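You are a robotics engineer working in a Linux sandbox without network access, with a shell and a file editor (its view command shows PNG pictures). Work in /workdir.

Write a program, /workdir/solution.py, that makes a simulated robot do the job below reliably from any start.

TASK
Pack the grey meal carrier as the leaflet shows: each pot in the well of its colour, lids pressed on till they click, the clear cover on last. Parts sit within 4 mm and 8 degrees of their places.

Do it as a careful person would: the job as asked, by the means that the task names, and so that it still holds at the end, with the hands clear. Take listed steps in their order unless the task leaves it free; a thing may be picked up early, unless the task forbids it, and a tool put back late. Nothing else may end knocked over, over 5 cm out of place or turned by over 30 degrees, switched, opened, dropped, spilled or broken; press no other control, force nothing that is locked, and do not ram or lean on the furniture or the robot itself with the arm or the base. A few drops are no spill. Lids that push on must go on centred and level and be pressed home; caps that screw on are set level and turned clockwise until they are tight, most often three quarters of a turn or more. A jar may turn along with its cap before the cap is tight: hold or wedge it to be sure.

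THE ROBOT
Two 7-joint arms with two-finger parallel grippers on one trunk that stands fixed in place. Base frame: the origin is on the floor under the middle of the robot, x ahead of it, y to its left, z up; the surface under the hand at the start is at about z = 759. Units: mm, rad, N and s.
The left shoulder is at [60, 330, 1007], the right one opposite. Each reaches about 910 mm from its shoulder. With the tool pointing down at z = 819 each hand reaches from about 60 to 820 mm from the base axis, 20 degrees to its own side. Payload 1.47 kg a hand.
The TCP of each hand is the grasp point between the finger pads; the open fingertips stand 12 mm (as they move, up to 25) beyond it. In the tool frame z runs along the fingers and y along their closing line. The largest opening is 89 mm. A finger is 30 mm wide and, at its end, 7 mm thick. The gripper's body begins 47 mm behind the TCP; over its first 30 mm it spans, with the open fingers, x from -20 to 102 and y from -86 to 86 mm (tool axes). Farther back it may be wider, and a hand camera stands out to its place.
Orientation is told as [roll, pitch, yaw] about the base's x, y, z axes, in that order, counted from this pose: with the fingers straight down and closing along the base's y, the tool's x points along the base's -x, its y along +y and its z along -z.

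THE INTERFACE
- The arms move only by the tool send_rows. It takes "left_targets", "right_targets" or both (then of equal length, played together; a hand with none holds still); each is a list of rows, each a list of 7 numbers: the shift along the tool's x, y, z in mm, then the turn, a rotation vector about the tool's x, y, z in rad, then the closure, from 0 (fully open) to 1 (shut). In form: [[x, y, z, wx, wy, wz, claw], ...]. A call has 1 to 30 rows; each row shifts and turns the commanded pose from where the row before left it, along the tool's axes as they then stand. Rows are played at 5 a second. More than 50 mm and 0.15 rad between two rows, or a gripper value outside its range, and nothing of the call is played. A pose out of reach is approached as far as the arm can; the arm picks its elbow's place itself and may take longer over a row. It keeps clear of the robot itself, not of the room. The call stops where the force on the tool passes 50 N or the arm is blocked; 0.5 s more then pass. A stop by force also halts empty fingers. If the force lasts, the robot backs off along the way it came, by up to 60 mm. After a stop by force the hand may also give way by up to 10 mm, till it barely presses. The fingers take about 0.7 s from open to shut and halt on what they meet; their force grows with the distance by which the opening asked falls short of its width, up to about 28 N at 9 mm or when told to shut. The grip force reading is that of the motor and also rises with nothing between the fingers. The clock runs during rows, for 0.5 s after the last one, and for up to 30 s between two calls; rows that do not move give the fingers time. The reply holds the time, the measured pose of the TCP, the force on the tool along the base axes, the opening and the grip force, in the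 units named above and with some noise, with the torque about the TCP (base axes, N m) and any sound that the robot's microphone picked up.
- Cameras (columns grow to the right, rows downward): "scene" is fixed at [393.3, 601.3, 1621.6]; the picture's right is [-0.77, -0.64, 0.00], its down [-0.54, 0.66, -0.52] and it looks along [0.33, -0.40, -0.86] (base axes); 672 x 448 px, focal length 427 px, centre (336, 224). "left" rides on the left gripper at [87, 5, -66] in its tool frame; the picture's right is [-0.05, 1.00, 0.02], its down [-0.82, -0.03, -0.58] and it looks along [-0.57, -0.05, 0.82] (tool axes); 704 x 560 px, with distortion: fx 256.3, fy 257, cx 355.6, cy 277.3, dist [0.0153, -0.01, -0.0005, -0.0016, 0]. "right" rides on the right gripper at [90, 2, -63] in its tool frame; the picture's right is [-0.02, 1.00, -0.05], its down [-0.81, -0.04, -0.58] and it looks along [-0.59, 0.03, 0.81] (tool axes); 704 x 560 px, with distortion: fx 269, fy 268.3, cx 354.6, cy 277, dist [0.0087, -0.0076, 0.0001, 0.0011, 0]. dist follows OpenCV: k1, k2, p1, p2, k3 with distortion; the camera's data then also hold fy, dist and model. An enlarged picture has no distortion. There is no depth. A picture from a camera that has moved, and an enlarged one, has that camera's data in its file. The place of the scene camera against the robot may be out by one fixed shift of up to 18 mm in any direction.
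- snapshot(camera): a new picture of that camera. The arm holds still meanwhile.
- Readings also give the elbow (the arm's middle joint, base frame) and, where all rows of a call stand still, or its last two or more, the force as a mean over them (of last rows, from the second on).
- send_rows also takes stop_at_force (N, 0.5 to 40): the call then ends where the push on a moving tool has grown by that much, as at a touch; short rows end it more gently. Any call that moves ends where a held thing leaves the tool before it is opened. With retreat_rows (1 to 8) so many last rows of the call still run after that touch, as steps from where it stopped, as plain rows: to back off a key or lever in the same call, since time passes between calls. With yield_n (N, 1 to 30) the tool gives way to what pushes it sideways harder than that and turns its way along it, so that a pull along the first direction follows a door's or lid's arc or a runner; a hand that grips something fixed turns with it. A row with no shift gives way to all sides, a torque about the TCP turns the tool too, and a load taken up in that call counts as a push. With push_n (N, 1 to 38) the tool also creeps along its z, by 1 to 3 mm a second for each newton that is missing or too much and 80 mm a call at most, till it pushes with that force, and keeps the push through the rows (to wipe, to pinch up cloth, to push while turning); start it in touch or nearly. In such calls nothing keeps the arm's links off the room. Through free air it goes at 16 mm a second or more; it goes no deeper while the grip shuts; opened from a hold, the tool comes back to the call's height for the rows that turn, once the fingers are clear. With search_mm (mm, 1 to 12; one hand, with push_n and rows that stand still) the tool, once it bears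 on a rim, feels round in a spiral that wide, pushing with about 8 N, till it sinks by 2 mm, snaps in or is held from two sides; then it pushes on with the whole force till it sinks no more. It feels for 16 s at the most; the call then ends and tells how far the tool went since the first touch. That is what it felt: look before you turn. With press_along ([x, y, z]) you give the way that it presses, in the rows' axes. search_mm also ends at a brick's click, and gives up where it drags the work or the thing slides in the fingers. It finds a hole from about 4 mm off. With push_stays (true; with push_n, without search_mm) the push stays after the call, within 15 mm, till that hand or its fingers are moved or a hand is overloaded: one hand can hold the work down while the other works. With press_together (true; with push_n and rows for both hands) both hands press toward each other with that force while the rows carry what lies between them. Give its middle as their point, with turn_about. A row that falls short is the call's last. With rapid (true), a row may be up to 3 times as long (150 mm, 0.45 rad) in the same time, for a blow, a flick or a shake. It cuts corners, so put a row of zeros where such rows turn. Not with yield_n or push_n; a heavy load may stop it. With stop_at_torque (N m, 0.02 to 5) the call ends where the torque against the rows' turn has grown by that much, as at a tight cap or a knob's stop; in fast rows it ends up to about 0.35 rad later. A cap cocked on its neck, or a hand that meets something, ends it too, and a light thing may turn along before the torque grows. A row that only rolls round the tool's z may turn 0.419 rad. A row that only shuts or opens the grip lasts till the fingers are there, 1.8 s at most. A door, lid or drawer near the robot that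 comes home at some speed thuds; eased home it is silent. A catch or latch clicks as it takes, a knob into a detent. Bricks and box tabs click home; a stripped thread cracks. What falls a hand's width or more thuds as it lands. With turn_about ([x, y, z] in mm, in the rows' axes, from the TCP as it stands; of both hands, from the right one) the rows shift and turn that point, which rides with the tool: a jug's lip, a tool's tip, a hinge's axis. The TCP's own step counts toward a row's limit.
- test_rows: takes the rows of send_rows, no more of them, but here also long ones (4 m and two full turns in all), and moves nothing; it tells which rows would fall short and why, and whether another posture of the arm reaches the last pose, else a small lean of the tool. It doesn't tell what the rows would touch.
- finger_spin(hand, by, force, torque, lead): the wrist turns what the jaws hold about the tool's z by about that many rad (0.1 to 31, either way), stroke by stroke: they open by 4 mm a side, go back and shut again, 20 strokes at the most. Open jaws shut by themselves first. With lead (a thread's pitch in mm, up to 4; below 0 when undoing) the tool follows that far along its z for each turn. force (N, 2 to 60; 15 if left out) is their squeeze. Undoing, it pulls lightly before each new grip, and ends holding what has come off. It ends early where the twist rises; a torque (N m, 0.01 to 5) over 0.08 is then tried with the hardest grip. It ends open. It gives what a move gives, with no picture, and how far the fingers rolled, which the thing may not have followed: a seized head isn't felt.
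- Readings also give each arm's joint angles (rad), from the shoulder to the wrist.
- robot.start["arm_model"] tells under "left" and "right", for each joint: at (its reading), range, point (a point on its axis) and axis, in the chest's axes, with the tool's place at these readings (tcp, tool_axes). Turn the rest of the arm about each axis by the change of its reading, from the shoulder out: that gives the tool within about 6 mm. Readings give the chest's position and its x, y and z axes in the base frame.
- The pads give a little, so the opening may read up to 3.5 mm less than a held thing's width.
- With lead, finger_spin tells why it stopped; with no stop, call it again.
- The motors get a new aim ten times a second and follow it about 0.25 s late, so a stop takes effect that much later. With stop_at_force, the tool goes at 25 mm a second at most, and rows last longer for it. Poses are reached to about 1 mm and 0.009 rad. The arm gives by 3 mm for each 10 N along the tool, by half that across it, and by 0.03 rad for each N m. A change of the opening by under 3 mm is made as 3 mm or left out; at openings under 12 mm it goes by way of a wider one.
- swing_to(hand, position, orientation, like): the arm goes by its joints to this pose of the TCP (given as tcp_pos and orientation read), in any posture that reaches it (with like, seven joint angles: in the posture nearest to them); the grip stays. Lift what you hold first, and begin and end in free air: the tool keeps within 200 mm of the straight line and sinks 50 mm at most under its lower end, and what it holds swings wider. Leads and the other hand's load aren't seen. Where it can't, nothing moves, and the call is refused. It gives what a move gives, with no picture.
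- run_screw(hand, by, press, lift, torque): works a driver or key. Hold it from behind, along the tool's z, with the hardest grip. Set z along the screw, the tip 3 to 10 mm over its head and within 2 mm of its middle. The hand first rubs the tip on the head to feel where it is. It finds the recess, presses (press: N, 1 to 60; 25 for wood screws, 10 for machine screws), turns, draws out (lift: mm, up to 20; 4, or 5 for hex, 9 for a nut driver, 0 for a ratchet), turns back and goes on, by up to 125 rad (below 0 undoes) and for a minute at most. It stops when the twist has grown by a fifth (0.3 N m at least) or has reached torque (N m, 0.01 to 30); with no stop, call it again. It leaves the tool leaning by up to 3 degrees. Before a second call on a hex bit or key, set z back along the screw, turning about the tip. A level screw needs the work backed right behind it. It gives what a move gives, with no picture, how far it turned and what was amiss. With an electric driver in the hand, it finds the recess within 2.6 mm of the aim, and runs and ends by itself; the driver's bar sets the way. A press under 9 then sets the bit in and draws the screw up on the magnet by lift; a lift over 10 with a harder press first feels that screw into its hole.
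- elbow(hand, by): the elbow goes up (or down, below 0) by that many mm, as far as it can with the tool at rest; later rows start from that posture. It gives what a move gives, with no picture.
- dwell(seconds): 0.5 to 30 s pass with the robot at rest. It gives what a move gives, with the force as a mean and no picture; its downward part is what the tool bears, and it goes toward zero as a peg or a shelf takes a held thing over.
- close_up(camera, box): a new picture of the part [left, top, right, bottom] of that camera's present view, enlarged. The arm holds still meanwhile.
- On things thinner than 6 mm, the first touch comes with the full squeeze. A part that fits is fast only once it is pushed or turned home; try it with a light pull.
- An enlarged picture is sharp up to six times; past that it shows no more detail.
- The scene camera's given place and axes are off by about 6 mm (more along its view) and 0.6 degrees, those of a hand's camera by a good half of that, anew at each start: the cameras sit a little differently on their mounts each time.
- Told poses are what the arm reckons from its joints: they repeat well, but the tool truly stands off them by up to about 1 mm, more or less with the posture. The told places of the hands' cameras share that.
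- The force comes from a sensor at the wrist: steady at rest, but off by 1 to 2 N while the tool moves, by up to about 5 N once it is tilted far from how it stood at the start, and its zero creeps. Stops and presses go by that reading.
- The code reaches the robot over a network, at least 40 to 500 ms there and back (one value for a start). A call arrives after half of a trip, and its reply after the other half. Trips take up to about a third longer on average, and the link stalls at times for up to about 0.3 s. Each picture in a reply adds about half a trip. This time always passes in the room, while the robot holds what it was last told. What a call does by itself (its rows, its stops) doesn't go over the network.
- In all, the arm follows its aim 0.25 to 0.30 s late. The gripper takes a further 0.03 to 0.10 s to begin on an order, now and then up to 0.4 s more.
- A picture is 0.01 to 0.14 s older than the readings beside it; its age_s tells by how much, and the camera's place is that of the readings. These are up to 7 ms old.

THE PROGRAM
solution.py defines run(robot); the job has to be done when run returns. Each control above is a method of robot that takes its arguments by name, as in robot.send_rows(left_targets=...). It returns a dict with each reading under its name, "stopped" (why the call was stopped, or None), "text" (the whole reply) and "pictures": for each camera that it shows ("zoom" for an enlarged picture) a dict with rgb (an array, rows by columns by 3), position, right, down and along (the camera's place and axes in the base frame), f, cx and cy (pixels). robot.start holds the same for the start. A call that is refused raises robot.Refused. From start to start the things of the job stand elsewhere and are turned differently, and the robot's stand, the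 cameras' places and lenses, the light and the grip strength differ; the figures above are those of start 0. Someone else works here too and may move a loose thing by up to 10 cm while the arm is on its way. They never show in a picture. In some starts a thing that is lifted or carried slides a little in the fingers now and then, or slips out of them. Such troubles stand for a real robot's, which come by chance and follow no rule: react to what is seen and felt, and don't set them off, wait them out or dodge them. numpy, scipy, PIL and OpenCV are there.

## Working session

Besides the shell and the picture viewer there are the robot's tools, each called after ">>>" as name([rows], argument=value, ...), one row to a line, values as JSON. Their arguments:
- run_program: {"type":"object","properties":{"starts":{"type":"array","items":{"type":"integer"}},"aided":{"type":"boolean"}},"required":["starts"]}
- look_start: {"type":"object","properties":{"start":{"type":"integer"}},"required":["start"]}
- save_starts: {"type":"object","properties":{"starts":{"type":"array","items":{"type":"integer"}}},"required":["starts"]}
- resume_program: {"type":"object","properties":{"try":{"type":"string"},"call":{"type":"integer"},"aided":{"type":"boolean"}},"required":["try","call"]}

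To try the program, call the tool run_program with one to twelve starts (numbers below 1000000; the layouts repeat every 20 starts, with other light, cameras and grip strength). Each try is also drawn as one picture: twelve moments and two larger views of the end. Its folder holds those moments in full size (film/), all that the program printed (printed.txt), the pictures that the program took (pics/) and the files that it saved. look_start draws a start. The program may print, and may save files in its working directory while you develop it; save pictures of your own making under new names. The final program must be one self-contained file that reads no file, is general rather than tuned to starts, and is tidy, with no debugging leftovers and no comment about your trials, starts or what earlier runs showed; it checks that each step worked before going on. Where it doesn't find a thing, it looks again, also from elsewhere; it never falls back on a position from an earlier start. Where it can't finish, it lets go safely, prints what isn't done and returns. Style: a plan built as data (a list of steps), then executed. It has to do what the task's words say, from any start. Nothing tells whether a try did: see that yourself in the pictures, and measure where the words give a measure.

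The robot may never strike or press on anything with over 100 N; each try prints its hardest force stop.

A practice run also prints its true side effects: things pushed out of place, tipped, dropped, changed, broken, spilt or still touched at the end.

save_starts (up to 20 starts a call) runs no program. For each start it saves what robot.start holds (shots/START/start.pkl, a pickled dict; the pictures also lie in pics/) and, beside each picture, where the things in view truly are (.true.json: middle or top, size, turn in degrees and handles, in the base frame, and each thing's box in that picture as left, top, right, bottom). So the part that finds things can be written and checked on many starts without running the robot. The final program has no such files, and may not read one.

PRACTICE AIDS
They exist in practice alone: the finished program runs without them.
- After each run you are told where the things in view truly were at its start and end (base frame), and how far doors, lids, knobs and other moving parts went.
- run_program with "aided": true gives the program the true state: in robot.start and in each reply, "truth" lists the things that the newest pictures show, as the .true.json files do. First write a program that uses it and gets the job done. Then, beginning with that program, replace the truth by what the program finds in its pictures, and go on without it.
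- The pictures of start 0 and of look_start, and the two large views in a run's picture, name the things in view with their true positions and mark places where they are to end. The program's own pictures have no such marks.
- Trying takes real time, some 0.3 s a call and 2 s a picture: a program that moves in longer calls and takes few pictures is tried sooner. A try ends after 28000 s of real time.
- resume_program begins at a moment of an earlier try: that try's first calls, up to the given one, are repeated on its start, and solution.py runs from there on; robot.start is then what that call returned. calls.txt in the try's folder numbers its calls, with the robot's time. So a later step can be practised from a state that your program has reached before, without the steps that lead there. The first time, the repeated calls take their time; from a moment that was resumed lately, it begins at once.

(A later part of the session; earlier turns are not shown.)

View /workdir/tmp/a.png

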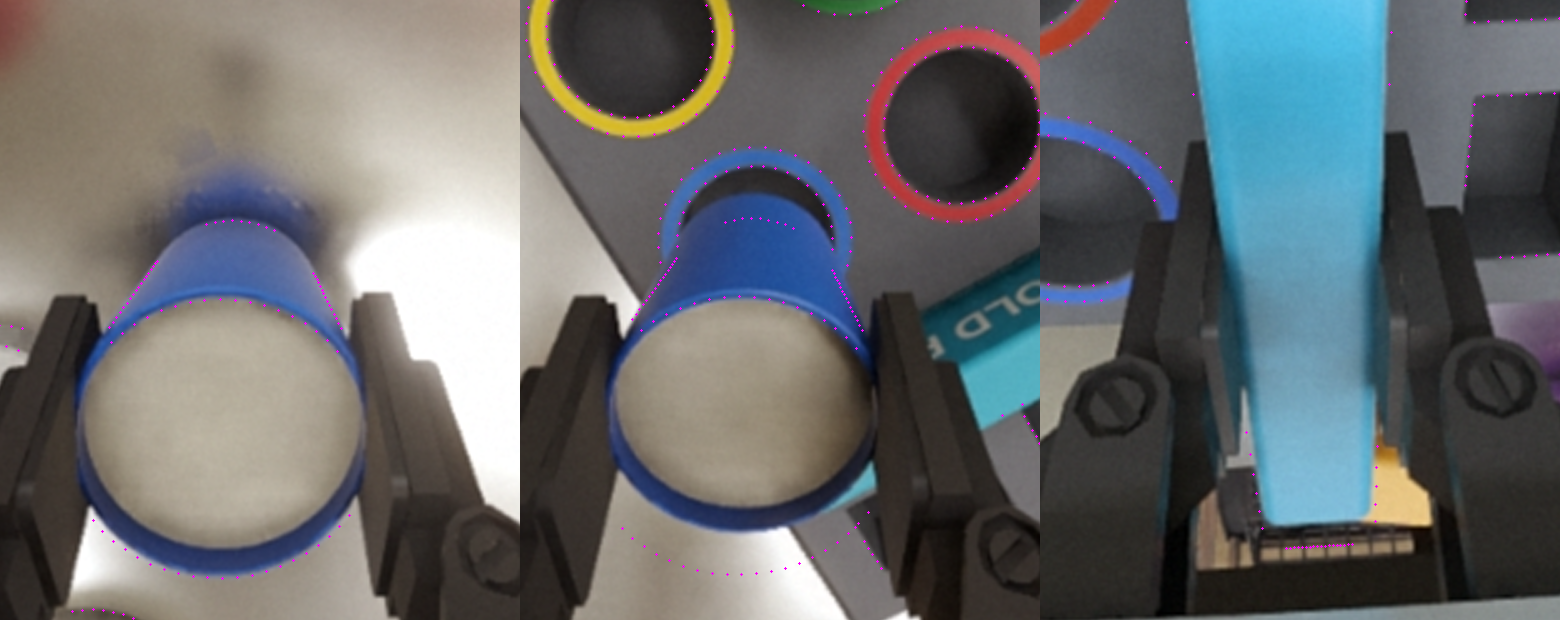

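```bash
cd /workdir && wc -l src/*.py && cat src/g_packer.py
```

```text
  147 src/a_base.py
  294 src/b_shapes.py
  381 src/c_vision.py
  155 src/d_hand.py
  144 src/e_grips.py
  156 src/f_route.py
  603 src/g_packer.py
   47 src/gather.py
   90 src/z_dev.py
 2017 total


# ---------------------------------------------------------------- the job

NOMINAL_TOP = 759.0
SCALES = (0.9, 0.94, 0.98, 1.02)
WHOLE_TOP = ((440, 1020), (-420, 700))
OVERVIEWS = {"left": ((570, 400, 0), (560, 140, -15)), "right": ((590, -200, 0), (620, -20, 20))}
FURTHER_VIEWS = ((600, 270, -10), (600, 30, -20))
CARRIER_VIEWS = {"left": ((-50, 20, 130, -10, 30), (-30, -30, 150, -100, 10), (-30, 50, 150, 80, 10)),
                 "right": ((-70, -80, 150, 40, 35),)}
FAR_VIEWS = ((60, 125, -0.3, 0.6), (165, 0, 0, 0.6), (60, -125, 0.3, 0.6))
NEAR_VIEWS = ((80, 125, -0.3, 0.4), (-35, 0, 0, 0.0), (80, -125, 0.3, 0.4))
HAUNTS = ((580, -120), (800, -130), (560, 130), (800, 120), (580, 380), (780, 400))
LOOSE = (COLD_PACK, COVER, OATCAKES, *POTS, JUICE, LID, LID, LID, LID)
STANDING = (3.0, 3.0, 0.3, 0, 0, 0.1)
LYING = (5.0, 5.0, 5.0, 0.2, 0.2, 0.2)
LIFT = 42.0
LEDGE = 30.0
LID_SKIRT = 6.0
ATTEMPTS = 6


def view_pose(x, y, heading, height=1000.0, tilt=35.0):
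    return tool_pose((x, y, height), math.radians(heading), math.radians(tilt))


def parking(hand):
    return view_pose(450, math.copysign(430, hand.arm.shoulder[1]), 0, tilt=10.0)


def around(position, radius):
    return tuple((middle - radius, middle + radius) for middle in position[:2])


def level(tool):
    """An upright frame at the tool, with x along its heading."""
    return upright(tool[:3, 3], heading_of(tool))


class Lost(Trouble):
    """A thing does not show anywhere on the worktop."""


@dataclass
class Step:
    title: str
    skill: object
    thing: Thing
    place: Place


class Packer:
    def __init__(self, robot):
        self.hands = [Hand(robot, name) for name in HANDS]
        self.things, self.wells = [], {}
        self.carrier = self.worktop = self.busy = None

    # ------------------------------------------------------------ getting about

    @property
    def floor(self):
        return self.carrier.position[2]

    @property
    def ceiling(self):
        """The height over which nothing is in the way."""
        if self.carrier is None:
            return NOMINAL_TOP + 120
        held = [hand.load for hand in self.hands]
        return HEADROOM + max([self.floor + COVER.shape.size[2] * self.carrier.scale] +
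                              [thing.top for thing in self.things if thing not in held])

    @property
    def loose(self):
        """What is neither packed nor held."""
        return [thing for thing in self.besides(self.carrier, *(hand.load for hand in self.hands)) if not thing.packed]

    def besides(self, *things):
        return [other for other in self.things if other not in things]

    def rise(self, hand, extra=0.0):
        clear = above(hand.aim, self.ceiling + extra)
        if clear[2, 3] > hand.aim[2, 3] + 3:
            hand.move(clear, 25.0)

    def park(self, hand):
        self.travel(hand, parking(hand))
        self.busy = None

    def travel(self, hand, goal):
        """Go over everything to the goal, or to the free air straight above it."""
        if self.busy not in (None, hand):
            self.park(self.busy)
        self.busy = hand
        if hand.load is not None:
            return self.convey(hand, goal)
        if not hand.ready:
            log('SWING', hand.name)  #DEV
            with suppress(Trouble):
                self.rise(hand, 80.0)
            self.rise(hand, 55.0)
            hand.swing(parking(hand))
        self.rise(hand)
        hand.asked = WIDEST
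        goal = max(goal, above(goal, self.ceiling), key=lambda pose: pose[2, 3])
        hand.follow(hand.drawn_in([hand.aim] + hand.path(hand.aim, goal, 35.0))[1:])

    def convey(self, hand, goal):
        """Lift the load and carry it to just above the goal, no higher than the things on the way call for.

        The way bows inward, so that a turning load does not sweep out toward the leaflet."""
        shell = hand.load.at(hand.hold).shell
        way = [hand.aim] + hand.path(hand.aim, shifted(goal, (hand.aim[2, 3] - goal[2, 3]) * UP), 22.0)
        farthest = np.array([apply(pose, shell)[:, 0].max() for pose in way])
        bow = np.minimum(np.linspace(farthest[0], farthest[-1], len(way)) - farthest, 0)
        way = hand.drawn_in([above(shifted(pose, [inward, 0, 0]), self.ceiling, hand.load, hand.hold)
                             for pose, inward in zip(way, bow)])
        margin = 90.0 if hand.load.kind is COVER else 16.0
        relief = Relief(self.besides(hand.load), self.floor + LIFT - HEADROOM, margin)
        way = relief.over(way, np.vstack([hand_points(hand.width), shell]))
        hand.move(way[0], 15.0)
        hand.follow(way[1:])

    def look_from(self, hand, pose):
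        self.travel(hand, pose)
        return hand.look()

    def overview(self, hand):
        return [self.look_from(hand, view_pose(*view)) for view in OVERVIEWS[hand.name]]

    # ------------------------------------------------------------ finding things

    def survey(self):
        """Find the carrier, the colours of its wells, and all the loose things."""
        pictures = self.calibrate_cameras()
        self.things, self.wells = [self.carrier], self.read_wells(pictures[:-len(OVERVIEWS["right"])])
        for kind in LOOSE:
            found = self.search(kind, pictures, WHOLE_TOP, self.things)
            self.things.append(found or Thing(kind, upright([*HAUNTS[0], self.floor]), self.carrier.scale))
            if not found:
                self.hunt(self.things[-1])
        self.worktop = cv2.convexHull(np.float32([thing.position[:2] for thing in self.things]))

    def calibrate_cameras(self):
        """Find the carrier and calibrate both cameras on it; return their pictures of the whole worktop."""
        left, right = self.hands
        self.park(right)
        for _ in range(3):
            pictures = self.overview(left)
            self.carrier = self.find_carrier(left, pictures)
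            measured = self.carrier and self.calibrate(left, pictures, (3, 3, 3, 0.02, 0.02))
            if measured:
                self.carrier, more = measured, self.overview(right)[::-1]
                if self.calibrate(right, more, (0.7, 0.7, 0.7, 0.002, 1e-5)):
                    return pictures + more
        raise Trouble("the carrier could not be made out")

    def find_carrier(self, hand, pictures):
        """The carrier as these pictures show it, if need be with further ones, or None."""
        for view in (None, *FURTHER_VIEWS):
            if view:
                pictures.append(self.look_from(hand, view_pose(*view)))
            area = around(pictures[-1].camera[:3, 3], 280)
            guesses = [candidates(CARRIER, scale, NOMINAL_TOP, pictures[-1:], area)[0] for scale in SCALES]
            for _, guess in sorted(guesses, key=lambda guess: -guess[0])[:2]:
                _, carrier, result = calibrate(pictures, guess, (8, 8, 8, 0.05, 0.04))
                if result.agreeing > 0.75:
                    return carrier
        return None

    def calibrate(self, hand, pictures, spreads):
        """Fit the camera's mount to these and to closer pictures; return the carrier as they show it, or None."""
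        x, y, z = self.carrier.position
        views = [view_pose(x + dx, y + dy, heading, z + dz, tilt)
                 for dx, dy, dz, heading, tilt in CARRIER_VIEWS[hand.name]]
        close = [self.look_from(hand, view) for view in views if hand.arm.spare_reach(view) > 5]
        mount, carrier, result = calibrate(pictures + close, self.carrier, spreads)
        log('calib', hand.name, len(close), result.agreeing, carrier.position, carrier.scale)  #DEV
        if result.agreeing < 0.7:
            return None
        for mounted in (hand, *pictures):
            mounted.mount = mount
        return carrier

    def read_wells(self, pictures):
        """Which well belongs to which pot, by the colours of the rings."""
        scale, match = self.carrier.scale, np.zeros((len(POTS), len(WELLS)))
        for column, well in enumerate(WELLS):
            ring = circle((WELL_RADIUS + RING_RADIUS) / 2 * scale, self.carrier.size[2], np.array(well) * scale)
            for picture in pictures:
                pixels = picture.project(apply(self.carrier.pose, ring.points))
                match[:, column] += [picture.sample(picture.colour(kind), pixels).mean() for kind in POTS]
        log('wells', match)  #DEV
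        return {POTS[row]: WELLS[column] for row, column in zip(*linear_sum_assignment(-match))}

    def search(self, kind, pictures, area, others):
        """A thing of this kind that stands in the area and is none of the others, or None."""
        for score, guess in candidates(kind, self.carrier.scale, self.floor, pictures, area, others, 3):
            found, result = refine(guess, pictures, STANDING, (5, 3, 2), others)
            apart = all(other.distance(found.position + 4 * UP) > 0.3 * min(found.size[:2]) or other.packed
                        for other in others)
            log('search', kind.name, score, result.agreeing, result.seen, apart, found.position)  #DEV
            if score > 0.35 and result.agreeing > 0.55 and result.seen > 25 and apart:
                return found
        return None

    def look_around(self, spot):
        """Pictures of a spot on the worktop from three sides."""
        hand = self.hands[0 if spot[1] > 0 else 1]
        bearing, corners, pictures = hand.arm.bearing(spot), hand_corners(WIDEST), []
        is_far = np.linalg.norm(spot - hand.arm.shoulder[:2]) > 600
        for back, aside, turn, tilt in FAR_VIEWS if is_far else NEAR_VIEWS:
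            position = np.array([*spot, self.floor + 130]) + turned(bearing * UP) @ [-back, aside, 0]
            view = tool_pose(position, bearing + turn, tilt)
            while min(hand.arm.spare_reach(view), *leaflet_gaps(apply(view, corners), self.carrier)) < 20:
                view = shifted(view, turned(bearing * UP) @ [-10, 0, 0])
            pictures.append(self.look_from(hand, view))
        return pictures

    def could_lie(self, thing, others):
        """Whether the thing can be in this pose: resting on something, and sunk into nothing."""
        lowest = thing.shell[:, 2].min() - self.floor
        on_carrier = self.carrier.distance([*thing.middle[:2], self.floor + 10]) < -5
        return (min(lowest, clearance(thing.shell - 10 * UP, others)) < 10
                and lowest > on_carrier * FLOOR * thing.scale - 6
                and all(np.linalg.norm(other.middle - thing.middle) > 8 for other in others))

    def make_out(self, thing, spot):
        """Look for the thing near the spot, however it lies; return how well the pictures agree, and the thing."""
        pictures, area = self.look_around(spot), around(spot, 170)
        others, kind, found = self.besides(thing), thing.kind, [(0.0, thing)]
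        levels = (0, FLOOR, CARRIER.shape.size[2]) + ((FLOOR + POT.size[2],) if kind in (LID, COVER) else ())
        levels = self.floor + np.array(levels) * thing.scale
        guesses = fallen_candidates(thing, self.floor, pictures, area, others)
        for height in levels:
            guesses += candidates(kind, thing.scale, height, pictures, area, others, 2)
        for _, guess in guesses:
            seen, result = refine(guess, pictures, LYING, (12, 9, 6, 4, 3, 2, 2), others, frame(None, guess.middle))
            if result.seen > 60 and self.could_lie(seen, others):
                found.append((result.agreeing, seen))
        agreeing, seen = max(found, key=lambda pair: pair[0])
        seen = seen.at(title_up(seen, pictures, others) if kind in PACKETS else seen.pose)
        log('make_out', kind.name, np.sort([pair[0] for pair in found])[::-1][:3] * 10, seen.middle, seen.shell[:, 2].min() - self.floor, round(math.degrees(math.acos(min(seen.pose[2, 2], 1)))), err(seen))  #DEV
        if seen.is_upright:
            x, y, z = seen.position
            z = next((height for height in levels if abs(height - z) < 4), z)
            seen.pose = upright([x, y, z], yaw_of(seen.pose))
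        elif kind.shape.is_round:
            seen.pose = seen.pose @ upright((0, 0, 0), math.atan2(seen.pose[2, 1], seen.pose[2, 0]))
        return agreeing, seen

    def hunt(self, thing):
        """Look for a thing from one place after another, beginning where it was last seen."""
        last = thing.middle[:2]
        for spot in [last] + sorted(HAUNTS, key=lambda haunt: np.linalg.norm(haunt - last)):
            agreeing, seen = self.make_out(thing, spot)
            if 0.4 < agreeing < 0.85 and np.linalg.norm(seen.middle[:2] - spot) > 50:
                agreeing, seen = self.make_out(thing, seen.middle[:2])
            if agreeing > 0.6:
                thing.pose = seen.pose
                return
        raise Lost(f"the {thing.kind.name} was not found")

    def review(self, picture, wanted=None):
        """Check on the loose things in the picture; tell whether all are still about where they were."""
        unchanged = True
        for thing in [thing for thing in self.loose if thing.is_upright]:
            others = self.besides(thing)
            seen, result = track(thing, picture, STANDING, jumps_around(5.0), others)
            if thing is wanted or result.agreeing < 0.55 and result.seen > 35: log('review', thing.kind.name, result.agreeing, result.seen, seen.position - thing.position, err(seen))  #DEV
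            if result.seen < 35 and thing is not wanted:
                continue
            if result.agreeing < 0.55 or result.seen < 20:
                seen = self.search(thing.kind, [picture], around(thing.position, 200), others)
                if seen is None and thing is wanted:
                    self.hunt(thing)
                    return False
            if seen is not None:
                turn = 0 if thing.kind.shape.is_round else wrap(yaw_of(seen.pose) - yaw_of(thing.pose))
                moved = np.linalg.norm(seen.position - thing.position) > 6 or abs(turn) > 0.15
                if moved or thing is wanted:
                    thing.pose = seen.pose
                if moved: log('MOVED', thing.kind.name, result.agreeing, result.seen, err(seen))  #DEV
                unchanged &= not moved
        return unchanged

    def note_carrier(self, pose):
        """Note the carrier's pose; what is packed goes along with it."""
        change = pose @ inverse(self.carrier.pose)
        for thing in self.things:
            if thing.packed:
                thing.pose = change @ thing.pose
        self.carrier.pose = pose

    def sees_carrier(self, picture):
        """Tell whether the picture shows the carrier about where it was, and note its exact pose."""
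        others = [thing for thing in self.besides(self.carrier) if thing.kind is not COVER]
        seen, result = track(self.carrier, picture, (2, 2, 0.4, 0, 0, 0.02), jumps_around(4.0), others)
< truncated 15 characters >rrier', result.agreeing, result.seen, seen.position - self.carrier.position, math.degrees(yaw_of(seen.pose) - yaw_of(self.carrier.pose)), err(seen))  #DEV
        if result.agreeing > 0.35:
            self.note_carrier(seen.pose)
        return result.agreeing > 0.35

    def regain_carrier(self):
        """Look for the carrier from one place after another."""
        last = self.carrier.pose
        x, y, z = last[:3, 3]
        for dx, dy in ((-80, 0), (-60, 90), (-60, -90)):
            picture = self.look_from(self.hands[0], view_pose(x + dx, y + dy, -10, z + 200))
            guesses = candidates(CARRIER, self.carrier.scale, z, [picture], around((x, y), 300), count=3)
            for pose in [last] + [guess.pose for _, guess in guesses]:
                self.note_carrier(pose)
                if self.sees_carrier(picture):
                    return
            self.note_carrier(last)
        raise Trouble("the carrier was not found again")

    def measure_hold(self, hand, picture):
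        """Note how far the load has slid down or tipped in the fingers; tell whether it could be made out."""
        thing = hand.load
        thing.pose = picture.tool @ hand.hold
        slides = [-down * UP for down in np.arange(0, min(thing.size[2], 26), 2.5)]
        seen, result = track(thing, picture, (0.7, 0.3, 1.5, 0.003, 0.02, 0.003), slides, pivot=level(picture.tool))
        change = np.linalg.norm(seen.shell - thing.shell, axis=1).max()
        log('hold', result.agreeing, result.seen, 'CHANGED' if change > 1.2 else '', seen.position - thing.position, math.degrees(result.values[4]), err(thing), err(seen))  #DEV
        if result.agreeing > 0.4 and change > 1.2:
            thing.pose, hand.hold = seen.pose, inverse(picture.tool) @ seen.pose
        return result.agreeing > 0.4

    # ------------------------------------------------------------ taking and carrying

    def grasp(self, hand, thing, tool, width, slack=2.0):
        """Bring the fingers to the tool's pose, or within `slack` of it, and close them on the thing."""
        if hand.lower(tool, 7.0, 4.0) and hand.tool[2, 3] > tool[2, 3] + slack:
            raise Trouble(f"the fingers met something on their way down to the {thing.kind.name}")
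        opening = hand.asked
        hand.set_jaws(max(width - thing.kind.squeeze, 0))
        if hand.squeeze < 4 or abs(hand.width - width + 1.5) > 5:
            log('missed', width, hand.width, hand.squeeze)  #DEV
            hand.set_jaws(opening)
            raise Trouble(f"the fingers missed the {thing.kind.name}")
        hand.load, hand.hold, hand.origin = thing, inverse(hand.tool) @ thing.pose, thing.pose

    def check_grip(self, hand):
        """See where the fingers hold a thing that still stands; let go if that is well off its middle."""
        thing, picture = hand.load, hand.look()
        pivot = level(picture.tool)
        seen, result = track(thing, picture, (1.5, 1.0, 0.4, 0.003, 0.003, 0.02),
                             [along * pivot[:3, 0] for along in (-8, -5, -2, 0, 2, 5, 8)], pivot=pivot)
        log('grip', hand.width, hand.squeeze, result.agreeing, result.seen, seen.position - thing.position, err(seen))  #DEV
        if result.agreeing < 0.4 or np.linalg.norm(seen.position - thing.position) > 5:
            self.release(hand)
            raise Trouble(f"the fingers took the {thing.kind.name} off its middle")
        if result.agreeing > 0.75:
            thing.pose = seen.pose
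        hand.hold = inverse(picture.tool) @ thing.pose

    def lift(self, hand):
        """Raise the load and see that it has come along; if not, stand it down again."""
        thing, hold, start = hand.load, hand.hold, hand.aim
        hand.move(shifted(start, LIFT * UP), 15.0)
        if not self.measure_hold(hand, hand.look()) or np.linalg.norm((hand.hold - hold)[:3, 3]) > 10:
            hand.lower(start, 5.0)
            self.release(hand)
            raise Trouble(f"the {thing.kind.name} slid down in the fingers")

    def take(self, thing, carry):
        """Grip and lift the thing; tell False if the look before it shows that something has been moved."""
        hand = carry.hand
        if not self.review(self.look_from(hand, thing.pose @ carry.start @ carry.grip), thing):
            return False
        thing.pose = thing.pose @ carry.start
        if thing.position[2] < self.floor + 4:
            thing.home = thing.pose
        tool = thing.pose @ carry.grip
        hand.asked = carry.width + PLAY
        hand.move(above(tool, self.ceiling))
        self.grasp(hand, thing, tool, carry.width)
        self.check_grip(hand)
        self.lift(hand)
        return True

    def set_down(self, hand, pose):
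        """Stand the load on what is under this pose."""
        thing = hand.load
        picture = self.look_from(hand, pose @ inverse(hand.hold))
        self.measure_hold(hand, picture)
        self.review(picture)
        tool = pose @ inverse(hand.hold)
        hand.move(shifted(tool, max(hand.aim[2, 3] - tool[2, 3], HEADROOM) * UP))
        height = hand.touch_down(tool, 10)
        log('down', height, hand.force)  #DEV
        if height > 9:
            raise Trouble(f"something is in the way where the {thing.kind.name} was to stand")
        self.release(hand)
        thing.pose = pose

    def release(self, hand):
        hand.let_go(min(hand.width + PLAY, WIDEST))
        self.rise(hand)

    def planner(self, *moved):
        return Planner(self.hands, self.carrier, self.besides(*moved), self.worktop, self.floor, self.ceiling)

    def make_room(self, thing, place):
        """Set aside a neighbour that keeps the hands from the thing; tell whether there is one."""
        nearest = sorted(self.loose, key=lambda other: other.distance(thing.position))
        for other in nearest[1:4]:
            if other.kind is not COVER and self.planner(thing, other).route(thing, place):
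                carry = self.planner(other).aside(other)
                log('ASIDE', other.kind.name, carry and (carry.hand.name, carry.cost, carry.goal[:2, 3]))  #DEV
                if carry:
                    if self.take(other, carry):
                        self.set_down(carry.hand, carry.goal @ carry.finish)
                    return True
        return False

    def stand_up(self, thing):
        """Pinch a fallen or hemmed-in thing from any side and set it down upright, or a turn nearer to that."""
        carry = self.planner(thing).righting(thing)
        log('RIGHTING', carry and (carry.hand.name, carry.width, carry.cost, (thing.pose @ carry.grip)[2, :3].round(2), (carry.goal @ carry.grip)[2, :3].round(2), carry.goal[2, :3].round()))  #DEV
        if carry is None:
            raise Trouble(f"no hand can get at the {thing.kind.name}")
        hand, tool = carry.hand, thing.pose @ carry.grip
        run_up = tool @ frame(None, -RUN_UP * UP)
        self.travel(hand, run_up)
        hand.set_jaws(carry.width + TIGHT_PLAY)
        if hand.lower(run_up, 7.0, 4.0):
            raise Trouble(f"the hand met something on its way down to the {thing.kind.name}")
        self.grasp(hand, thing, tool, carry.width, slack=8.0)
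        self.set_down(hand, carry.goal)
        self.hunt(thing)

    def bring(self, thing, place):
        """Bring the thing over its place; return the hand and the stance in which the thing is to go in."""
        for _ in range(8):
            route = self.planner(thing).route(thing, place) if thing.is_upright else []
            log('route', thing.kind.name, [(c.hand.name, round(math.degrees(tilt_of(c.grip))), round(c.cost)) for c in route], [c.goal[:2, 3].round() for c in route])  #DEV
            if not route:
                if not (thing.is_upright and self.make_room(thing, place)):
                    self.stand_up(thing)
            elif self.take(thing, route[0]):
                hand, finish = route[0].hand, route[0].finish
                if len(route) == 1:
                    self.travel(hand, place.pose @ finish @ inverse(hand.hold))
                    return hand, finish
                self.set_down(hand, route[0].goal @ finish)
        raise Trouble(f"the {thing.kind.name} could not be taken up")

    def line_up(self, hand, place, stance, height):
        """Hold the load this high over its place, by one picture of both; return the tool's pose for the place."""
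        picture = hand.look()
        if not self.measure_hold(hand, picture):
            raise Trouble(f"the {hand.load.kind.name} does not sit in the fingers as it should")
        if not self.sees_carrier(picture):
            raise Trouble("the carrier is not where it was")
        tool = place.pose @ stance @ inverse(hand.hold)
        hand.move(shifted(tool, height * UP), 15.0)
        return tool

    def inspect(self, hand, thing, place):
        """Look at a thing that has just been let go; tell whether it sits in its place."""
        picture = hand.look()
        self.sees_carrier(picture)
        others = [] if thing.kind is COVER else self.besides(thing)
        seen, result = track(thing, picture, (1.5, 1.5, 0.5, 0.005, 0.005, 0.03), jumps_around(2.0), others)
        offset = apply(inverse(place.pose), seen.position)
        log('inspect', result.agreeing, result.seen, offset, np.degrees(result.values[3:]), err(seen))  #DEV
        thing.pose = upright(seen.position, yaw_of(seen.pose))
        agreeing, within = (0.78, 3.5) if thing.kind is COVER else (0.4, 4.5)
        return result.agreeing > agreeing and np.linalg.norm(offset) < within

    # ------------------------------------------------------------ the steps

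    def seat(self, thing, place):
        """Lower a thing into its well or pocket, or the cover onto its ledge, until it rests there."""
        hand, stance = self.bring(thing, place)
        clear = place.sunk + 6 if thing.kind is not COVER else self.ceiling - place.pose[2, 3]
        for _ in range(3):
            tool = self.line_up(hand, place, stance, clear)
            if hand.ease_in(tool, place.sunk, 1.6 if thing.kind in PACKETS else 3.0):
                break
            log('JAM')  #DEV
            hand.move(shifted(hand.aim, (tool[2, 3] + clear + 4 - hand.aim[2, 3]) * UP), 10.0)
        else:
            raise Trouble(f"the {thing.kind.name} did not go home")
        self.release(hand)
        thing.pose = place.pose @ stance
        if not self.inspect(hand, thing, place):
            raise Trouble(f"the {thing.kind.name} does not sit in its place")

    def cap(self, lid, place):
        """Press a lid onto a pot until it clicks."""
        hand, stance = self.bring(lid, place)
        tool = self.line_up(hand, place, stance, 11)
        hand.clicked = False
        hand.touch_down(tool, 4, 11)
        log('touch', tool[:3, 3], hand.tool[:3, 3] - tool[:3, 3], hand.force)  #DEV
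        if not hand.clicked:
            hand.press(20)
        self.release(hand)
        lid.pose = place.pose
        self.inspect(hand, lid, place)
        if not hand.clicked:
            self.press_home(hand, lid)
        log('CLICK', hand.clicked)  #DEV
        if not hand.clicked:
            raise Trouble("the lid did not click")

    def press_home(self, hand, lid):
        """Push on the middle of a lid with the shut fingertips, harder than a grip on its rim can."""
        tool = tool_pose(lid.position + lid.size * UP, heading_of(hand.aim), tilt_of(hand.aim))
        tool = tool @ frame(None, (0, 0, -fingertip(0)))
        hand.asked = 0.0
        hand.move(shifted(tool, 12 * UP), 15.0)
        hand.touch_down(tool, 8, 12)
        log('touch', tool[:3, 3], hand.tool[:3, 3] - tool[:3, 3], hand.force)  #DEV
        for force in (28, 38):
            if not hand.clicked:
                hand.press(force)
        self.rise(hand)

    def plan(self):
        """The leaflet's steps."""
        carrier, scale = self.carrier, self.carrier.scale

        def of(*kinds):
            return sorted((thing for thing in self.things if thing.kind in kinds), key=lambda thing: thing.position[0])

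        def within(middle, height=FLOOR):
            return Place(carrier, np.array([*middle, height]) * scale, carrier.size[2] - height * scale)

        def pocket(kind):
            return Step(f"{kind.name} into the carrier", self.seat, of(kind)[0], within(POCKETS[kind.name][0]))

        def rim(pot):
            return Place(pot, (pot.size[2] - LID_SKIRT * scale) * UP)

        pots = of(*POTS)
        return [pocket(COLD_PACK),
                *[Step(f"{pot.kind.name} into its well", self.seat, pot, within(self.wells[pot.kind])) for pot in pots],
                *[Step(f"lid onto the {pot.kind.name}", self.cap, lid, rim(pot)) for lid, pot in zip(of(LID), pots)],
                pocket(JUICE),
                pocket(OATCAKES),
                Step("cover onto the carrier", self.seat, of(COVER)[0], within((0, 0), LEDGE))]

    def recover(self, thing, trouble):
        """Get the hand free and empty, and find what has strayed, ready for another try."""
        hand = self.busy
        if hand.load is not None:
            self.set_down(hand, hand.origin)
        if isinstance(trouble, Slipped):
            log('SLIP', trouble.thing.position - [0, 0, self.floor], hand.origin[:2, 3])  #DEV
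            self.hunt(trouble.thing)
        else:
            self.regain_carrier()
            self.hunt(thing)

    def execute(self, step):
        """Do one step, with further tries where it does not work out."""
        trouble = None
        for _ in range(ATTEMPTS):
            try:
                if trouble:
                    self.recover(step.thing, trouble)
                step.skill(step.thing, step.place)
                step.thing.packed = True
                return
            except Trouble as latest:
                log('TROUBLE', latest)  #DEV
                if isinstance(trouble, Lost) and isinstance(latest, Lost):
                    break
                trouble = latest
        raise trouble

    def withdraw(self):
        """Put back what is still held and take the hand clear."""
        hand = self.busy
        if hand.load is not None:
            with suppress(Trouble):
                self.set_down(hand, hand.origin)
        with suppress(Trouble):
            if hand.load is not None:
                hand.lower(above(hand.aim, self.floor, hand.load, hand.hold), 5.0, 4.0)
                self.release(hand)
        with suppress(Trouble):
            self.park(hand)


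def run(robot):
    packer, steps = Packer(robot), []
    try:
        packer.survey()
        steps = packer.plan()
        for step in steps:
            log('=====', step.title)  #DEV
            packer.execute(step)
    except Trouble as trouble:
        undone = [step.title for step in steps if not step.thing.packed] or ["all of the packing"]
        print(f"Stopped because {trouble}. Not done: {'; '.join(undone)}.")
    finally:
        packer.withdraw()
```

```bash
cd /workdir && cat src/c_vision.py
```

```text
# ---------------------------------------------------------------- pictures

class Picture:
    """One picture of a hand's camera. `mount` is the camera's pose in the tool frame."""

    def __init__(self, data, told_mount, mount, opening):
        self.rgb = np.asarray(data["rgb"], np.float32)
        self.tool = self.told_pose(data) @ inverse(told_mount)
        self.mount, self.opening = mount, opening
        self.focal = np.array([data["f"], data.get("fy", data["f"])])
        self.centre = np.array([data["cx"], data["cy"]]) - 0.5
        self.lens = data.get("dist", [0.0] * 5)
        self.free = self.beside_hand()
        white = self.cast()
        balanced = cv2.GaussianBlur(self.rgb, (0, 0), 0.7) * (white.mean() / white).astype(np.float32)
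        self.hue, self.saturation, self.value = cv2.split(cv2.cvtColor(balanced, cv2.COLOR_RGB2HSV))
        self.colours = {}

    @staticmethod
    def told_pose(data):
        axes = np.column_stack([data["right"], data["down"], data["along"]])
        return frame(Rotation.from_matrix(axes).as_matrix(), data["position"])

    def cast(self):
        """The colour that grey has in this picture: most of what a hand looks down on is steel or grey plastic."""
        colours = self.rgb[::4, ::4][self.free[::4, ::4] > 4] + 1
        shares = colours / colours.mean(axis=1, keepdims=True)
        grey = np.ones(3)
        for width in (0.2, 0.12, 0.08):
            weights = np.exp(-0.5 * np.sum((shares - grey) ** 2, axis=1) / width ** 2) * colours.mean(axis=1)
            grey = weights @ shares / weights.sum()
        return grey

    @property
    def camera(self):
        return self.tool @ self.mount

    def pixels(self, seen):
        """Pixels of points that are given in the camera's frame."""
        x, y = (seen[..., axis] / np.maximum(seen[..., 2], 1.0) for axis in (0, 1))
        k1, k2, p1, p2, k3 = self.lens
        square = np.minimum(x * x + y * y, 4.0)
        radial = 1 + square * (k1 + square * (k2 + square * k3))
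        near_x, near_y = np.clip(x, -2, 2), np.clip(y, -2, 2)
        bent = np.stack([x * radial + 2 * p1 * near_x * near_y + p2 * (square + 2 * near_x ** 2),
                         y * radial + 2 * p2 * near_x * near_y + p1 * (square + 2 * near_y ** 2)], axis=-1)
        return np.clip(bent * self.focal + self.centre, -9000, 9000)

    def project(self, points):
        return self.pixels(apply(inverse(self.camera), points))

    @staticmethod
    def sample(image, pixels):
        grid = pixels.astype(np.float32).reshape(len(pixels), -1, 2)
        values = cv2.remap(image, grid, None, cv2.INTER_LINEAR, borderMode=cv2.BORDER_CONSTANT)
        return values.reshape(pixels.shape[:-1] + image.shape[2:])

    def beside_hand(self):
        """For each pixel, how many pixels it lies from the hand and from the picture's border."""
        free = np.zeros(self.rgb.shape[:2], np.uint8)
        free[1:-1, 1:-1] = 1
        for low, high in hand_boxes(self.opening)[:SEEN_BOXES]:
            corners = self.pixels(apply(inverse(self.mount), low + CORNERS * (high - low)))
            cv2.fillConvexPoly(free, cv2.convexHull(np.round(corners).astype(np.int32)), 0)
        return cv2.distanceTransform(free, cv2.DIST_L2, 3)

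    def colour(self, kind):
        """How well each pixel matches the kind's colour, from 0 to 1."""
        if kind not in self.colours:
            if kind.hue is None:
                bright = np.percentile(self.value[::4, ::4], 97)
                match = np.clip((0.3 - self.saturation) / 0.12, 0, 1) * np.clip(4 * self.value / bright - 2.2, 0, 1)
            else:
                off = np.abs(wrap(self.hue - kind.hue, 360)) / kind.spread
                match = np.clip(1.7 - off, 0, 1) * np.clip((self.saturation - 0.12) / 0.18, 0, 1)
            self.colours[kind] = (match * (self.value > 15)).astype(np.float32)
        return self.colours[kind]

    def hidden(self, points, things):
        """Which of the points lie behind one of the things or right beside it."""
        rays = self.camera[:3, 3] - points
        lengths = np.linalg.norm(rays, axis=1, keepdims=True)
        marks = np.minimum(np.arange(3.0, 200.0, 5.0), lengths) / lengths
        probes = points[:, None] + rays[:, None] * marks[..., None]
        behind = np.zeros(len(points), bool)
        for thing in things:
            if thing.distance(probes[::6, ::4]).min() < 40:
                gaps = thing.distance(probes)
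                behind |= (gaps.min(axis=1) < 1.5) | (gaps[:, 0] < 4.0) & thing.packed
        return behind


# ---------------------------------------------------------------- fitting shapes to edges

@dataclass
class Sight:
    """A shape in a picture. `place` gives its pose in the camera's frame and its scale for a fit's parameters."""
    picture: Picture
    kind: Kind
    place: object
    others: tuple = ()

    def match(self, values, reach):
        """Look for the picture's edges up to `reach` pixels to either side of the shape's."""
        picture, (pose, scale) = self.picture, self.place(values)
        edges = self.kind.shape.edges(inverse(pose)[:3, 3], scale)
        pixels, ahead, outside = (picture.pixels(apply(pose, edges.points + step))
                                  for step in (0, 0.3 * edges.along, 0.3 * edges.outward))
        normals = (ahead - pixels)[:, ::-1] * [1, -1]
        lengths = np.linalg.norm(normals, axis=1) + 1e-9
        normals /= lengths[:, None]
        unforeshortened = 0.3 * picture.focal[0] / np.maximum(apply(pose, edges.points)[:, 2], 1.0)
        normals *= np.sign(np.sum(normals * (outside - pixels), axis=1, keepdims=True))
        usable = np.ones(len(pixels), bool)
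        if self.kind is not FINGERS:
            usable = picture.sample(picture.free, pixels) > 3 + reach / 2
            usable &= ~picture.hidden(apply(picture.camera @ pose, edges.points), self.others)
        self.points, self.normals, self.scale = edges.points[usable], normals[usable], scale
        self.targets, self.weights = pixels[usable], np.zeros(usable.sum())
        self.shares = np.minimum(lengths / unforeshortened, 1)[usable] ** 2
        if not usable.any():
            return
        offsets = np.arange(-reach - 1.5, reach + 1.6, 0.5)
        probes = self.targets[:, None] + offsets[:, None] * self.normals[:, None]
        sideways = self.normals[:, None, ::-1] * [1, -1]
        profile = sum(picture.sample(picture.rgb, probes + side * sideways) for side in (-1, 0, 1)) / 3
        steps = profile[:, 4:] - profile[:, :-4]
        strength = np.linalg.norm(steps, axis=2)
        probes, offsets = probes[:, 2:-2], offsets[2:-2]
        appeal = np.sqrt(strength) * np.exp(-0.35 * (offsets / reach) ** 2)
        coloured = 1.0
        if self.kind.hue is not None:
            inside, beyond = (picture.sample(picture.colour(self.kind), probes + by * self.normals[:, None])
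                              for by in (-1.5, 2.5))
            coloured = np.clip(0.15 + inside - 0.6 * beyond, 0.05, 1)
        appeal *= np.where(edges.dark[usable, None], steps.sum(axis=2) > 0, coloured)
        peaks = (strength[:, 1:-1] >= strength[:, :-2]) & (strength[:, 1:-1] > strength[:, 2:])
        appeal = appeal[:, 1:-1] * peaks
        best, rows = appeal.argmax(axis=1) + 1, np.arange(len(appeal))
        before, peak, after = (strength[rows, best + step] for step in (-1, 0, 1))
        fine = np.clip(0.5 * (before - after) / np.minimum(before - 2 * peak + after, -1e-6), -0.5, 0.5)
        self.targets = self.targets + (offsets[best] + 0.5 * fine)[:, None] * self.normals
        self.weights = np.clip((peak - 5) / 20, 0, 1) * (appeal.max(axis=1) > 0)

    def misses(self, values):
        pose, scale = self.place(values)
        pixels = self.picture.pixels(apply(pose, self.points * (scale / self.scale)))
        return np.sum((pixels - self.targets) * self.normals, axis=1)


FINGERS = Kind("fingers", Fingers())


@dataclass
class Fit:
    """The fitted parameters, the share of the edges that agree with the pictures, and how much edge was seen."""
    values: np.ndarray
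    agreeing: float
    seen: float


def fit(sights, spreads, reaches):
    """Parameters, each with a prior spread about zero, that lay the shapes' edges on the pictures' edges."""
    spreads = np.asarray(spreads, float)
    units = np.zeros(len(spreads))

    def misses(at):
        return np.concatenate([sight.misses(at * spreads) for sight in sights])

    for reach in reaches:
        for sight in sights:
            sight.match(units * spreads, reach)
        weights, shares = (np.concatenate(parts) for parts in zip(*((sight.weights, sight.shares) for sight in sights)))
        now = misses(units)
        slopes = np.column_stack([(misses(units + 1e-3 * step) - now) / 1e-3 for step in np.eye(len(units))])
        change = np.zeros(len(units))
        for width in np.geomspace(reach, max(0.6, reach / 5), 6):
            weighted = slopes.T * (0.5 * weights * shares / (1 + ((now + slopes @ change) / width) ** 2) ** 2)
            change = -np.linalg.solve(weighted @ slopes + np.eye(len(units)), weighted @ now + units)
        units = units + change
    agreeing = np.minimum(2 * weights, 1) * (np.abs(misses(units)) < 1.2)
    return Fit(units * spreads, agreeing @ shares / max(shares.sum(), 1), shares.sum())


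def refine(thing, pictures, spreads, reaches, others=(), pivot=None):
    """The thing where the pictures show it; it may shift and turn in the pivot's frame, by default its top."""
    pivot = thing.pose @ frame(None, thing.size * UP) if pivot is None else pivot
    local = inverse(pivot) @ thing.pose

    def sight(picture):
        view = inverse(picture.camera) @ pivot
        return Sight(picture, thing.kind, lambda values: (view @ nudge(values) @ local, thing.scale), others)

    result = fit([sight(picture) for picture in pictures], np.maximum(spreads, 1e-5), reaches)
    return thing.at(pivot @ nudge(result.values) @ local), result


def track(thing, picture, spreads, jumps, others=(), pivot=None):
    """The thing close to where it was, or else one of the jumps away if the picture agrees clearly better there."""
    best, result = refine(thing, [picture], spreads, (3, 2, 2), others, pivot)
    if result.agreeing < 0.85:
        tries = [refine(thing.at(shifted(thing.pose, jump)), [picture], spreads, (7, 5, 3, 2, 2), others, pivot)
                 for jump in jumps]
        moved, better = max(tries, key=lambda pair: pair[1].agreeing)
        if better.agreeing > result.agreeing + 0.1:
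            return moved, better
    return best, result


def calibrate(pictures, carrier, spreads):
    """The true mount of the camera that took the pictures, and the carrier's pose and scale, fitted together."""
    told = pictures[0].mount

    def placed(values):
        return carrier.pose @ nudge([*values[6:9], 0, 0, values[9]]), carrier.scale * (1 + values[10])

    def sights(index, picture):
        def carrier_seen(values):
            pose, scale = placed(values)
            tool = picture.tool @ nudge(values[11 + 6 * index:17 + 6 * index])
            return inverse(tool @ told @ nudge(values[:6])) @ pose, scale

        return [Sight(picture, CARRIER, carrier_seen),
                Sight(picture, FINGERS, lambda values: (inverse(told @ nudge(values[:6])), 1.0))]

    result = fit([sight for pair in enumerate(pictures) for sight in sights(*pair)],
                 [3.0] * 3 + [0.006] * 3 + list(spreads) + ([0.4] * 3 + [0.001] * 3) * len(pictures),
                 (36, 28, 20, 14, 10, 7, 5, 3, 2, 2))
    return told @ nudge(result.values[:6]), Thing(CARRIER, *placed(result.values)), result


# ---------------------------------------------------------------- searching the worktop

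class TopView:
    """Pictures laid over each other as seen from above at one height."""
    CELL = 2.0

    def __init__(self, pictures, height, area, others=(), kind=None):
        (left, right), (low, high) = area
        self.origin = np.array([left, low, height])
        x, y = np.meshgrid(np.arange(left, right, self.CELL / 2), np.arange(low, high, self.CELL / 2))
        points = np.stack([x, y, np.full_like(x, height)], axis=-1)
        total = 0
        for picture in pictures:
            pixels = picture.project(points)
            image = cv2.GaussianBlur(picture.sample(picture.rgb, pixels), (0, 0), 0.8)
            dx, dy = cv2.Sobel(image, cv2.CV_32F, 1, 0) / 8, cv2.Sobel(image, cv2.CV_32F, 0, 1) / 8
            energy = (dx * dx + dy * dy).sum(axis=2) + 3.0 ** 2
            layers = [(dx * dx - dy * dy).sum(axis=2) / energy, (2 * dx * dy).sum(axis=2) / energy,
                      np.zeros_like(energy), np.ones_like(energy)]
            if kind is not None:
                layers[2] = cv2.dilate(picture.sample(picture.colour(kind), pixels), np.ones((3, 3), np.uint8))
            free = (picture.free > 4).astype(np.float32)
            for other in others:
                cv2.fillConvexPoly(free, self.shadow(picture, other, height), 0)
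            total = total + np.stack(layers, axis=-1) * picture.sample(free, pixels)[..., None]
        total = cv2.GaussianBlur(total, (0, 0), 1.0)[::2, ::2]
        self.directions, self.colour, self.seen = total[..., :2].copy(), total[..., 2].copy(), total[..., 3].copy()

    @staticmethod
    def shadow(picture, thing, height):
        """The outline, in the picture, of what stands of the thing at about this height and above."""
        top = apply(thing.pose, thing.kind.shape.outline(thing.scale).points)
        if top[:, 2].max() < height - 4:
            return np.zeros((1, 2), np.int32)
        low = np.c_[top[:, :2], np.minimum(top[:, 2], max(height, thing.position[2]))]
        return cv2.convexHull(np.round(picture.project(np.vstack([top, low]))).astype(np.int32))

    def scores(self, outline, yaw, coloured):
        """For each cell, how well the outline fits there at this yaw."""
        rotation = turned([0, 0, yaw])
        cells = (outline.points @ rotation.T)[:, :2] / self.CELL
        x, y = (outline.outward @ rotation.T)[:, :2].T
        half = int(np.abs(cells).max()) + 2

        def stamp(values, shrink=1.0):
            kernel = np.zeros((2 * half + 1, 2 * half + 1), np.float32)
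            np.add.at(kernel, tuple(np.round(cells * shrink + half).astype(int).T[::-1]), values / len(x))
            return kernel

        def spread(layer, kernel):
            return cv2.filter2D(layer, -1, kernel, borderType=cv2.BORDER_CONSTANT)

        seen = spread(self.seen, stamp(np.ones(len(x)))) + 0.25
        score = (spread(self.directions[..., 0], stamp(x * x - y * y))
                 + spread(self.directions[..., 1], stamp(2 * x * y))) / seen
        if coloured:
            inside = sum(stamp(np.ones(len(x)), shrink) for shrink in coloured) / len(coloured)
            score = score * spread(self.colour, inside) / (spread(self.seen, inside) + 0.1)
        return score

    def best(self, outline, yaws, count, coloured=()):
        """The best separate places of the outline as (score, position of its middle, yaw)."""
        maps = np.array([self.scores(outline, yaw, coloured) for yaw in yaws])
        top, which, found = maps.max(axis=0), maps.argmax(axis=0), []
        for _ in range(count):
            row, column = np.unravel_index(top.argmax(), top.shape)
            found.append((top[row, column], self.origin + self.CELL * np.array([column, row, 0]),
                          yaws[which[row, column]]))
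            cv2.circle(top, (int(column), int(row)), int(25 / self.CELL), -1.0, -1)
        return found


def candidates(kind, scale, floor, pictures, area, others=(), count=1):
    """The likeliest places of a thing of this kind that stands on the floor, as (score, thing)."""
    shape = kind.shape
    outline = shape.outline(scale)
    view = TopView(pictures, floor + shape.size[2] * scale, area, others, None if kind is CARRIER else kind)
    step = min(6.0 / np.abs(outline.points[:, :2]).max(), 0.17)
    yaws = [0.0] if shape.is_round else np.arange(0, (2 if kind is CARRIER else 1) * math.pi, step)
    coloured = () if kind is CARRIER else (0.95,) if kind in POTS else (0.3, 0.7)
    return [(score, Thing(kind, upright([*middle[:2], floor], yaw), scale))
            for score, middle, yaw in view.best(outline, yaws, count, coloured)]


# ---------------------------------------------------------------- things that have fallen over

def attitudes(shape):
    """Turns in which the shape can lie or lean with one of its axes level."""
    rolls = np.radians(np.arange(-90, 270 if shape.is_round else 90, 22.5))
    bases = [np.eye(3)] if shape.is_round else [np.roll(np.eye(3), shift, axis=0) for shift in range(3)]
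    return [turned(yaw * UP) @ turned([0, roll, 0]) @ base
            for yaw, roll, base in product(np.radians(range(0, 180, 15)), rolls, bases)
            if not (shape.is_round and yaw and abs(math.sin(roll)) < 0.1)]


def fallen_candidates(thing, floor, pictures, area, others, count=10, cell=4.0):
    """The likeliest poses of a thing that may lie in any way: it has to fit where all pictures show its colour."""
    marks = [np.arange(low, high, cell) for low, high in (*area, (floor, floor + 140))]
    grid = np.stack(np.meshgrid(*marks, indexing="ij"), axis=-1)
    shown = [picture.sample(np.where(picture.free > 1, picture.colour(thing.kind), np.float32(0.4)),
                            picture.project(grid)) for picture in pictures]
    filled = np.prod(0.1 + 0.9 * np.array(shown), axis=0) ** (1 / len(pictures))
    for other in others:
        if not (thing.kind is COVER or other.kind is COVER):
            filled[other.distance(grid) < (-1 if other.kind is CARRIER else 3)] *= 0.4
    part, foot = thing.kind.shape.handle(thing.scale)
    size = np.array(part.size) * thing.scale
    bulk = uniform_filter(filled, max(int(size.min() / cell), 3), mode="constant")
    middles = grid.reshape(-1, 3)[np.argsort(-bulk.ravel())[:1500:2]]
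    probes, padded, found = part.shell(thing.scale) - size * UP / 2, np.pad(filled, 1), []

    def fullness(points):
        cells = np.round((middles[:, None] + points - grid[0, 0, 0]) / cell).astype(int) + 1
        return padded[tuple(np.clip(cells, 0, np.array(padded.shape) - 1).T)].mean(axis=0)

    for rotation in attitudes(part):
        if thing.kind is COVER and rotation[2, 2] < 0.8:
            continue
        scores = fullness(0.9 * probes @ rotation.T) - 0.4 * fullness(1.3 * probes @ rotation.T)
        middle = middles[scores >= scores.max() - 0.01].mean(axis=0)
        found.append((scores.max(), thing.at(frame(rotation, middle - rotation @ (foot + size * UP / 2)))))
    return sorted(found, key=lambda pair: -pair[0])[:count]


def title_up(thing, pictures, others):
    """Of the poses in which a packet has this outline, the one with its white title in the upper half."""
    y, z = np.meshgrid(np.linspace(-0.32, 0.32, 30), np.linspace(0.56, 0.9, 16))
    middle = frame(None, thing.size * UP / 2)

    def boldness(pose):
        total = 0.3
        for picture in pictures:
            eye = apply(inverse(pose @ middle), picture.camera[:3, 3])
            band = apply(pose, np.stack([np.full_like(y, math.copysign(0.5, eye[0])), y, z], axis=-1) * thing.size)
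            pixels = picture.project(band)
            shown = (picture.sample(picture.free, pixels).ravel() > 2) & ~picture.hidden(band.reshape(-1, 3), others)
            facing = (abs(eye[0]) - thing.size[0] / 2) / np.linalg.norm(eye)
            if facing > 0.15 and shown.mean() > 0.4:
                whiteness = picture.sample(picture.rgb, pixels).min(axis=-1)
                total += facing * np.abs(whiteness - uniform_filter(whiteness, 9)).ravel()[shown].mean()
        return total

    quarters = range(4) if thing.size[1] == thing.size[2] else (0, 2)
    poses = np.array([thing.pose @ middle @ frame(turned([quarter * math.pi / 2, 0, 0])) @ inverse(middle)
                      for quarter in quarters])
    bold = np.log([boldness(pose) for pose in poses])
    log('title', *zip(poses[:, 2, 2].round().tolist(), np.exp(bold).round().tolist()))  #DEV
    return poses[np.argmax(bold - np.roll(bold, len(bold) // 2) + 0.35 * poses[:, 2, 2])]
```

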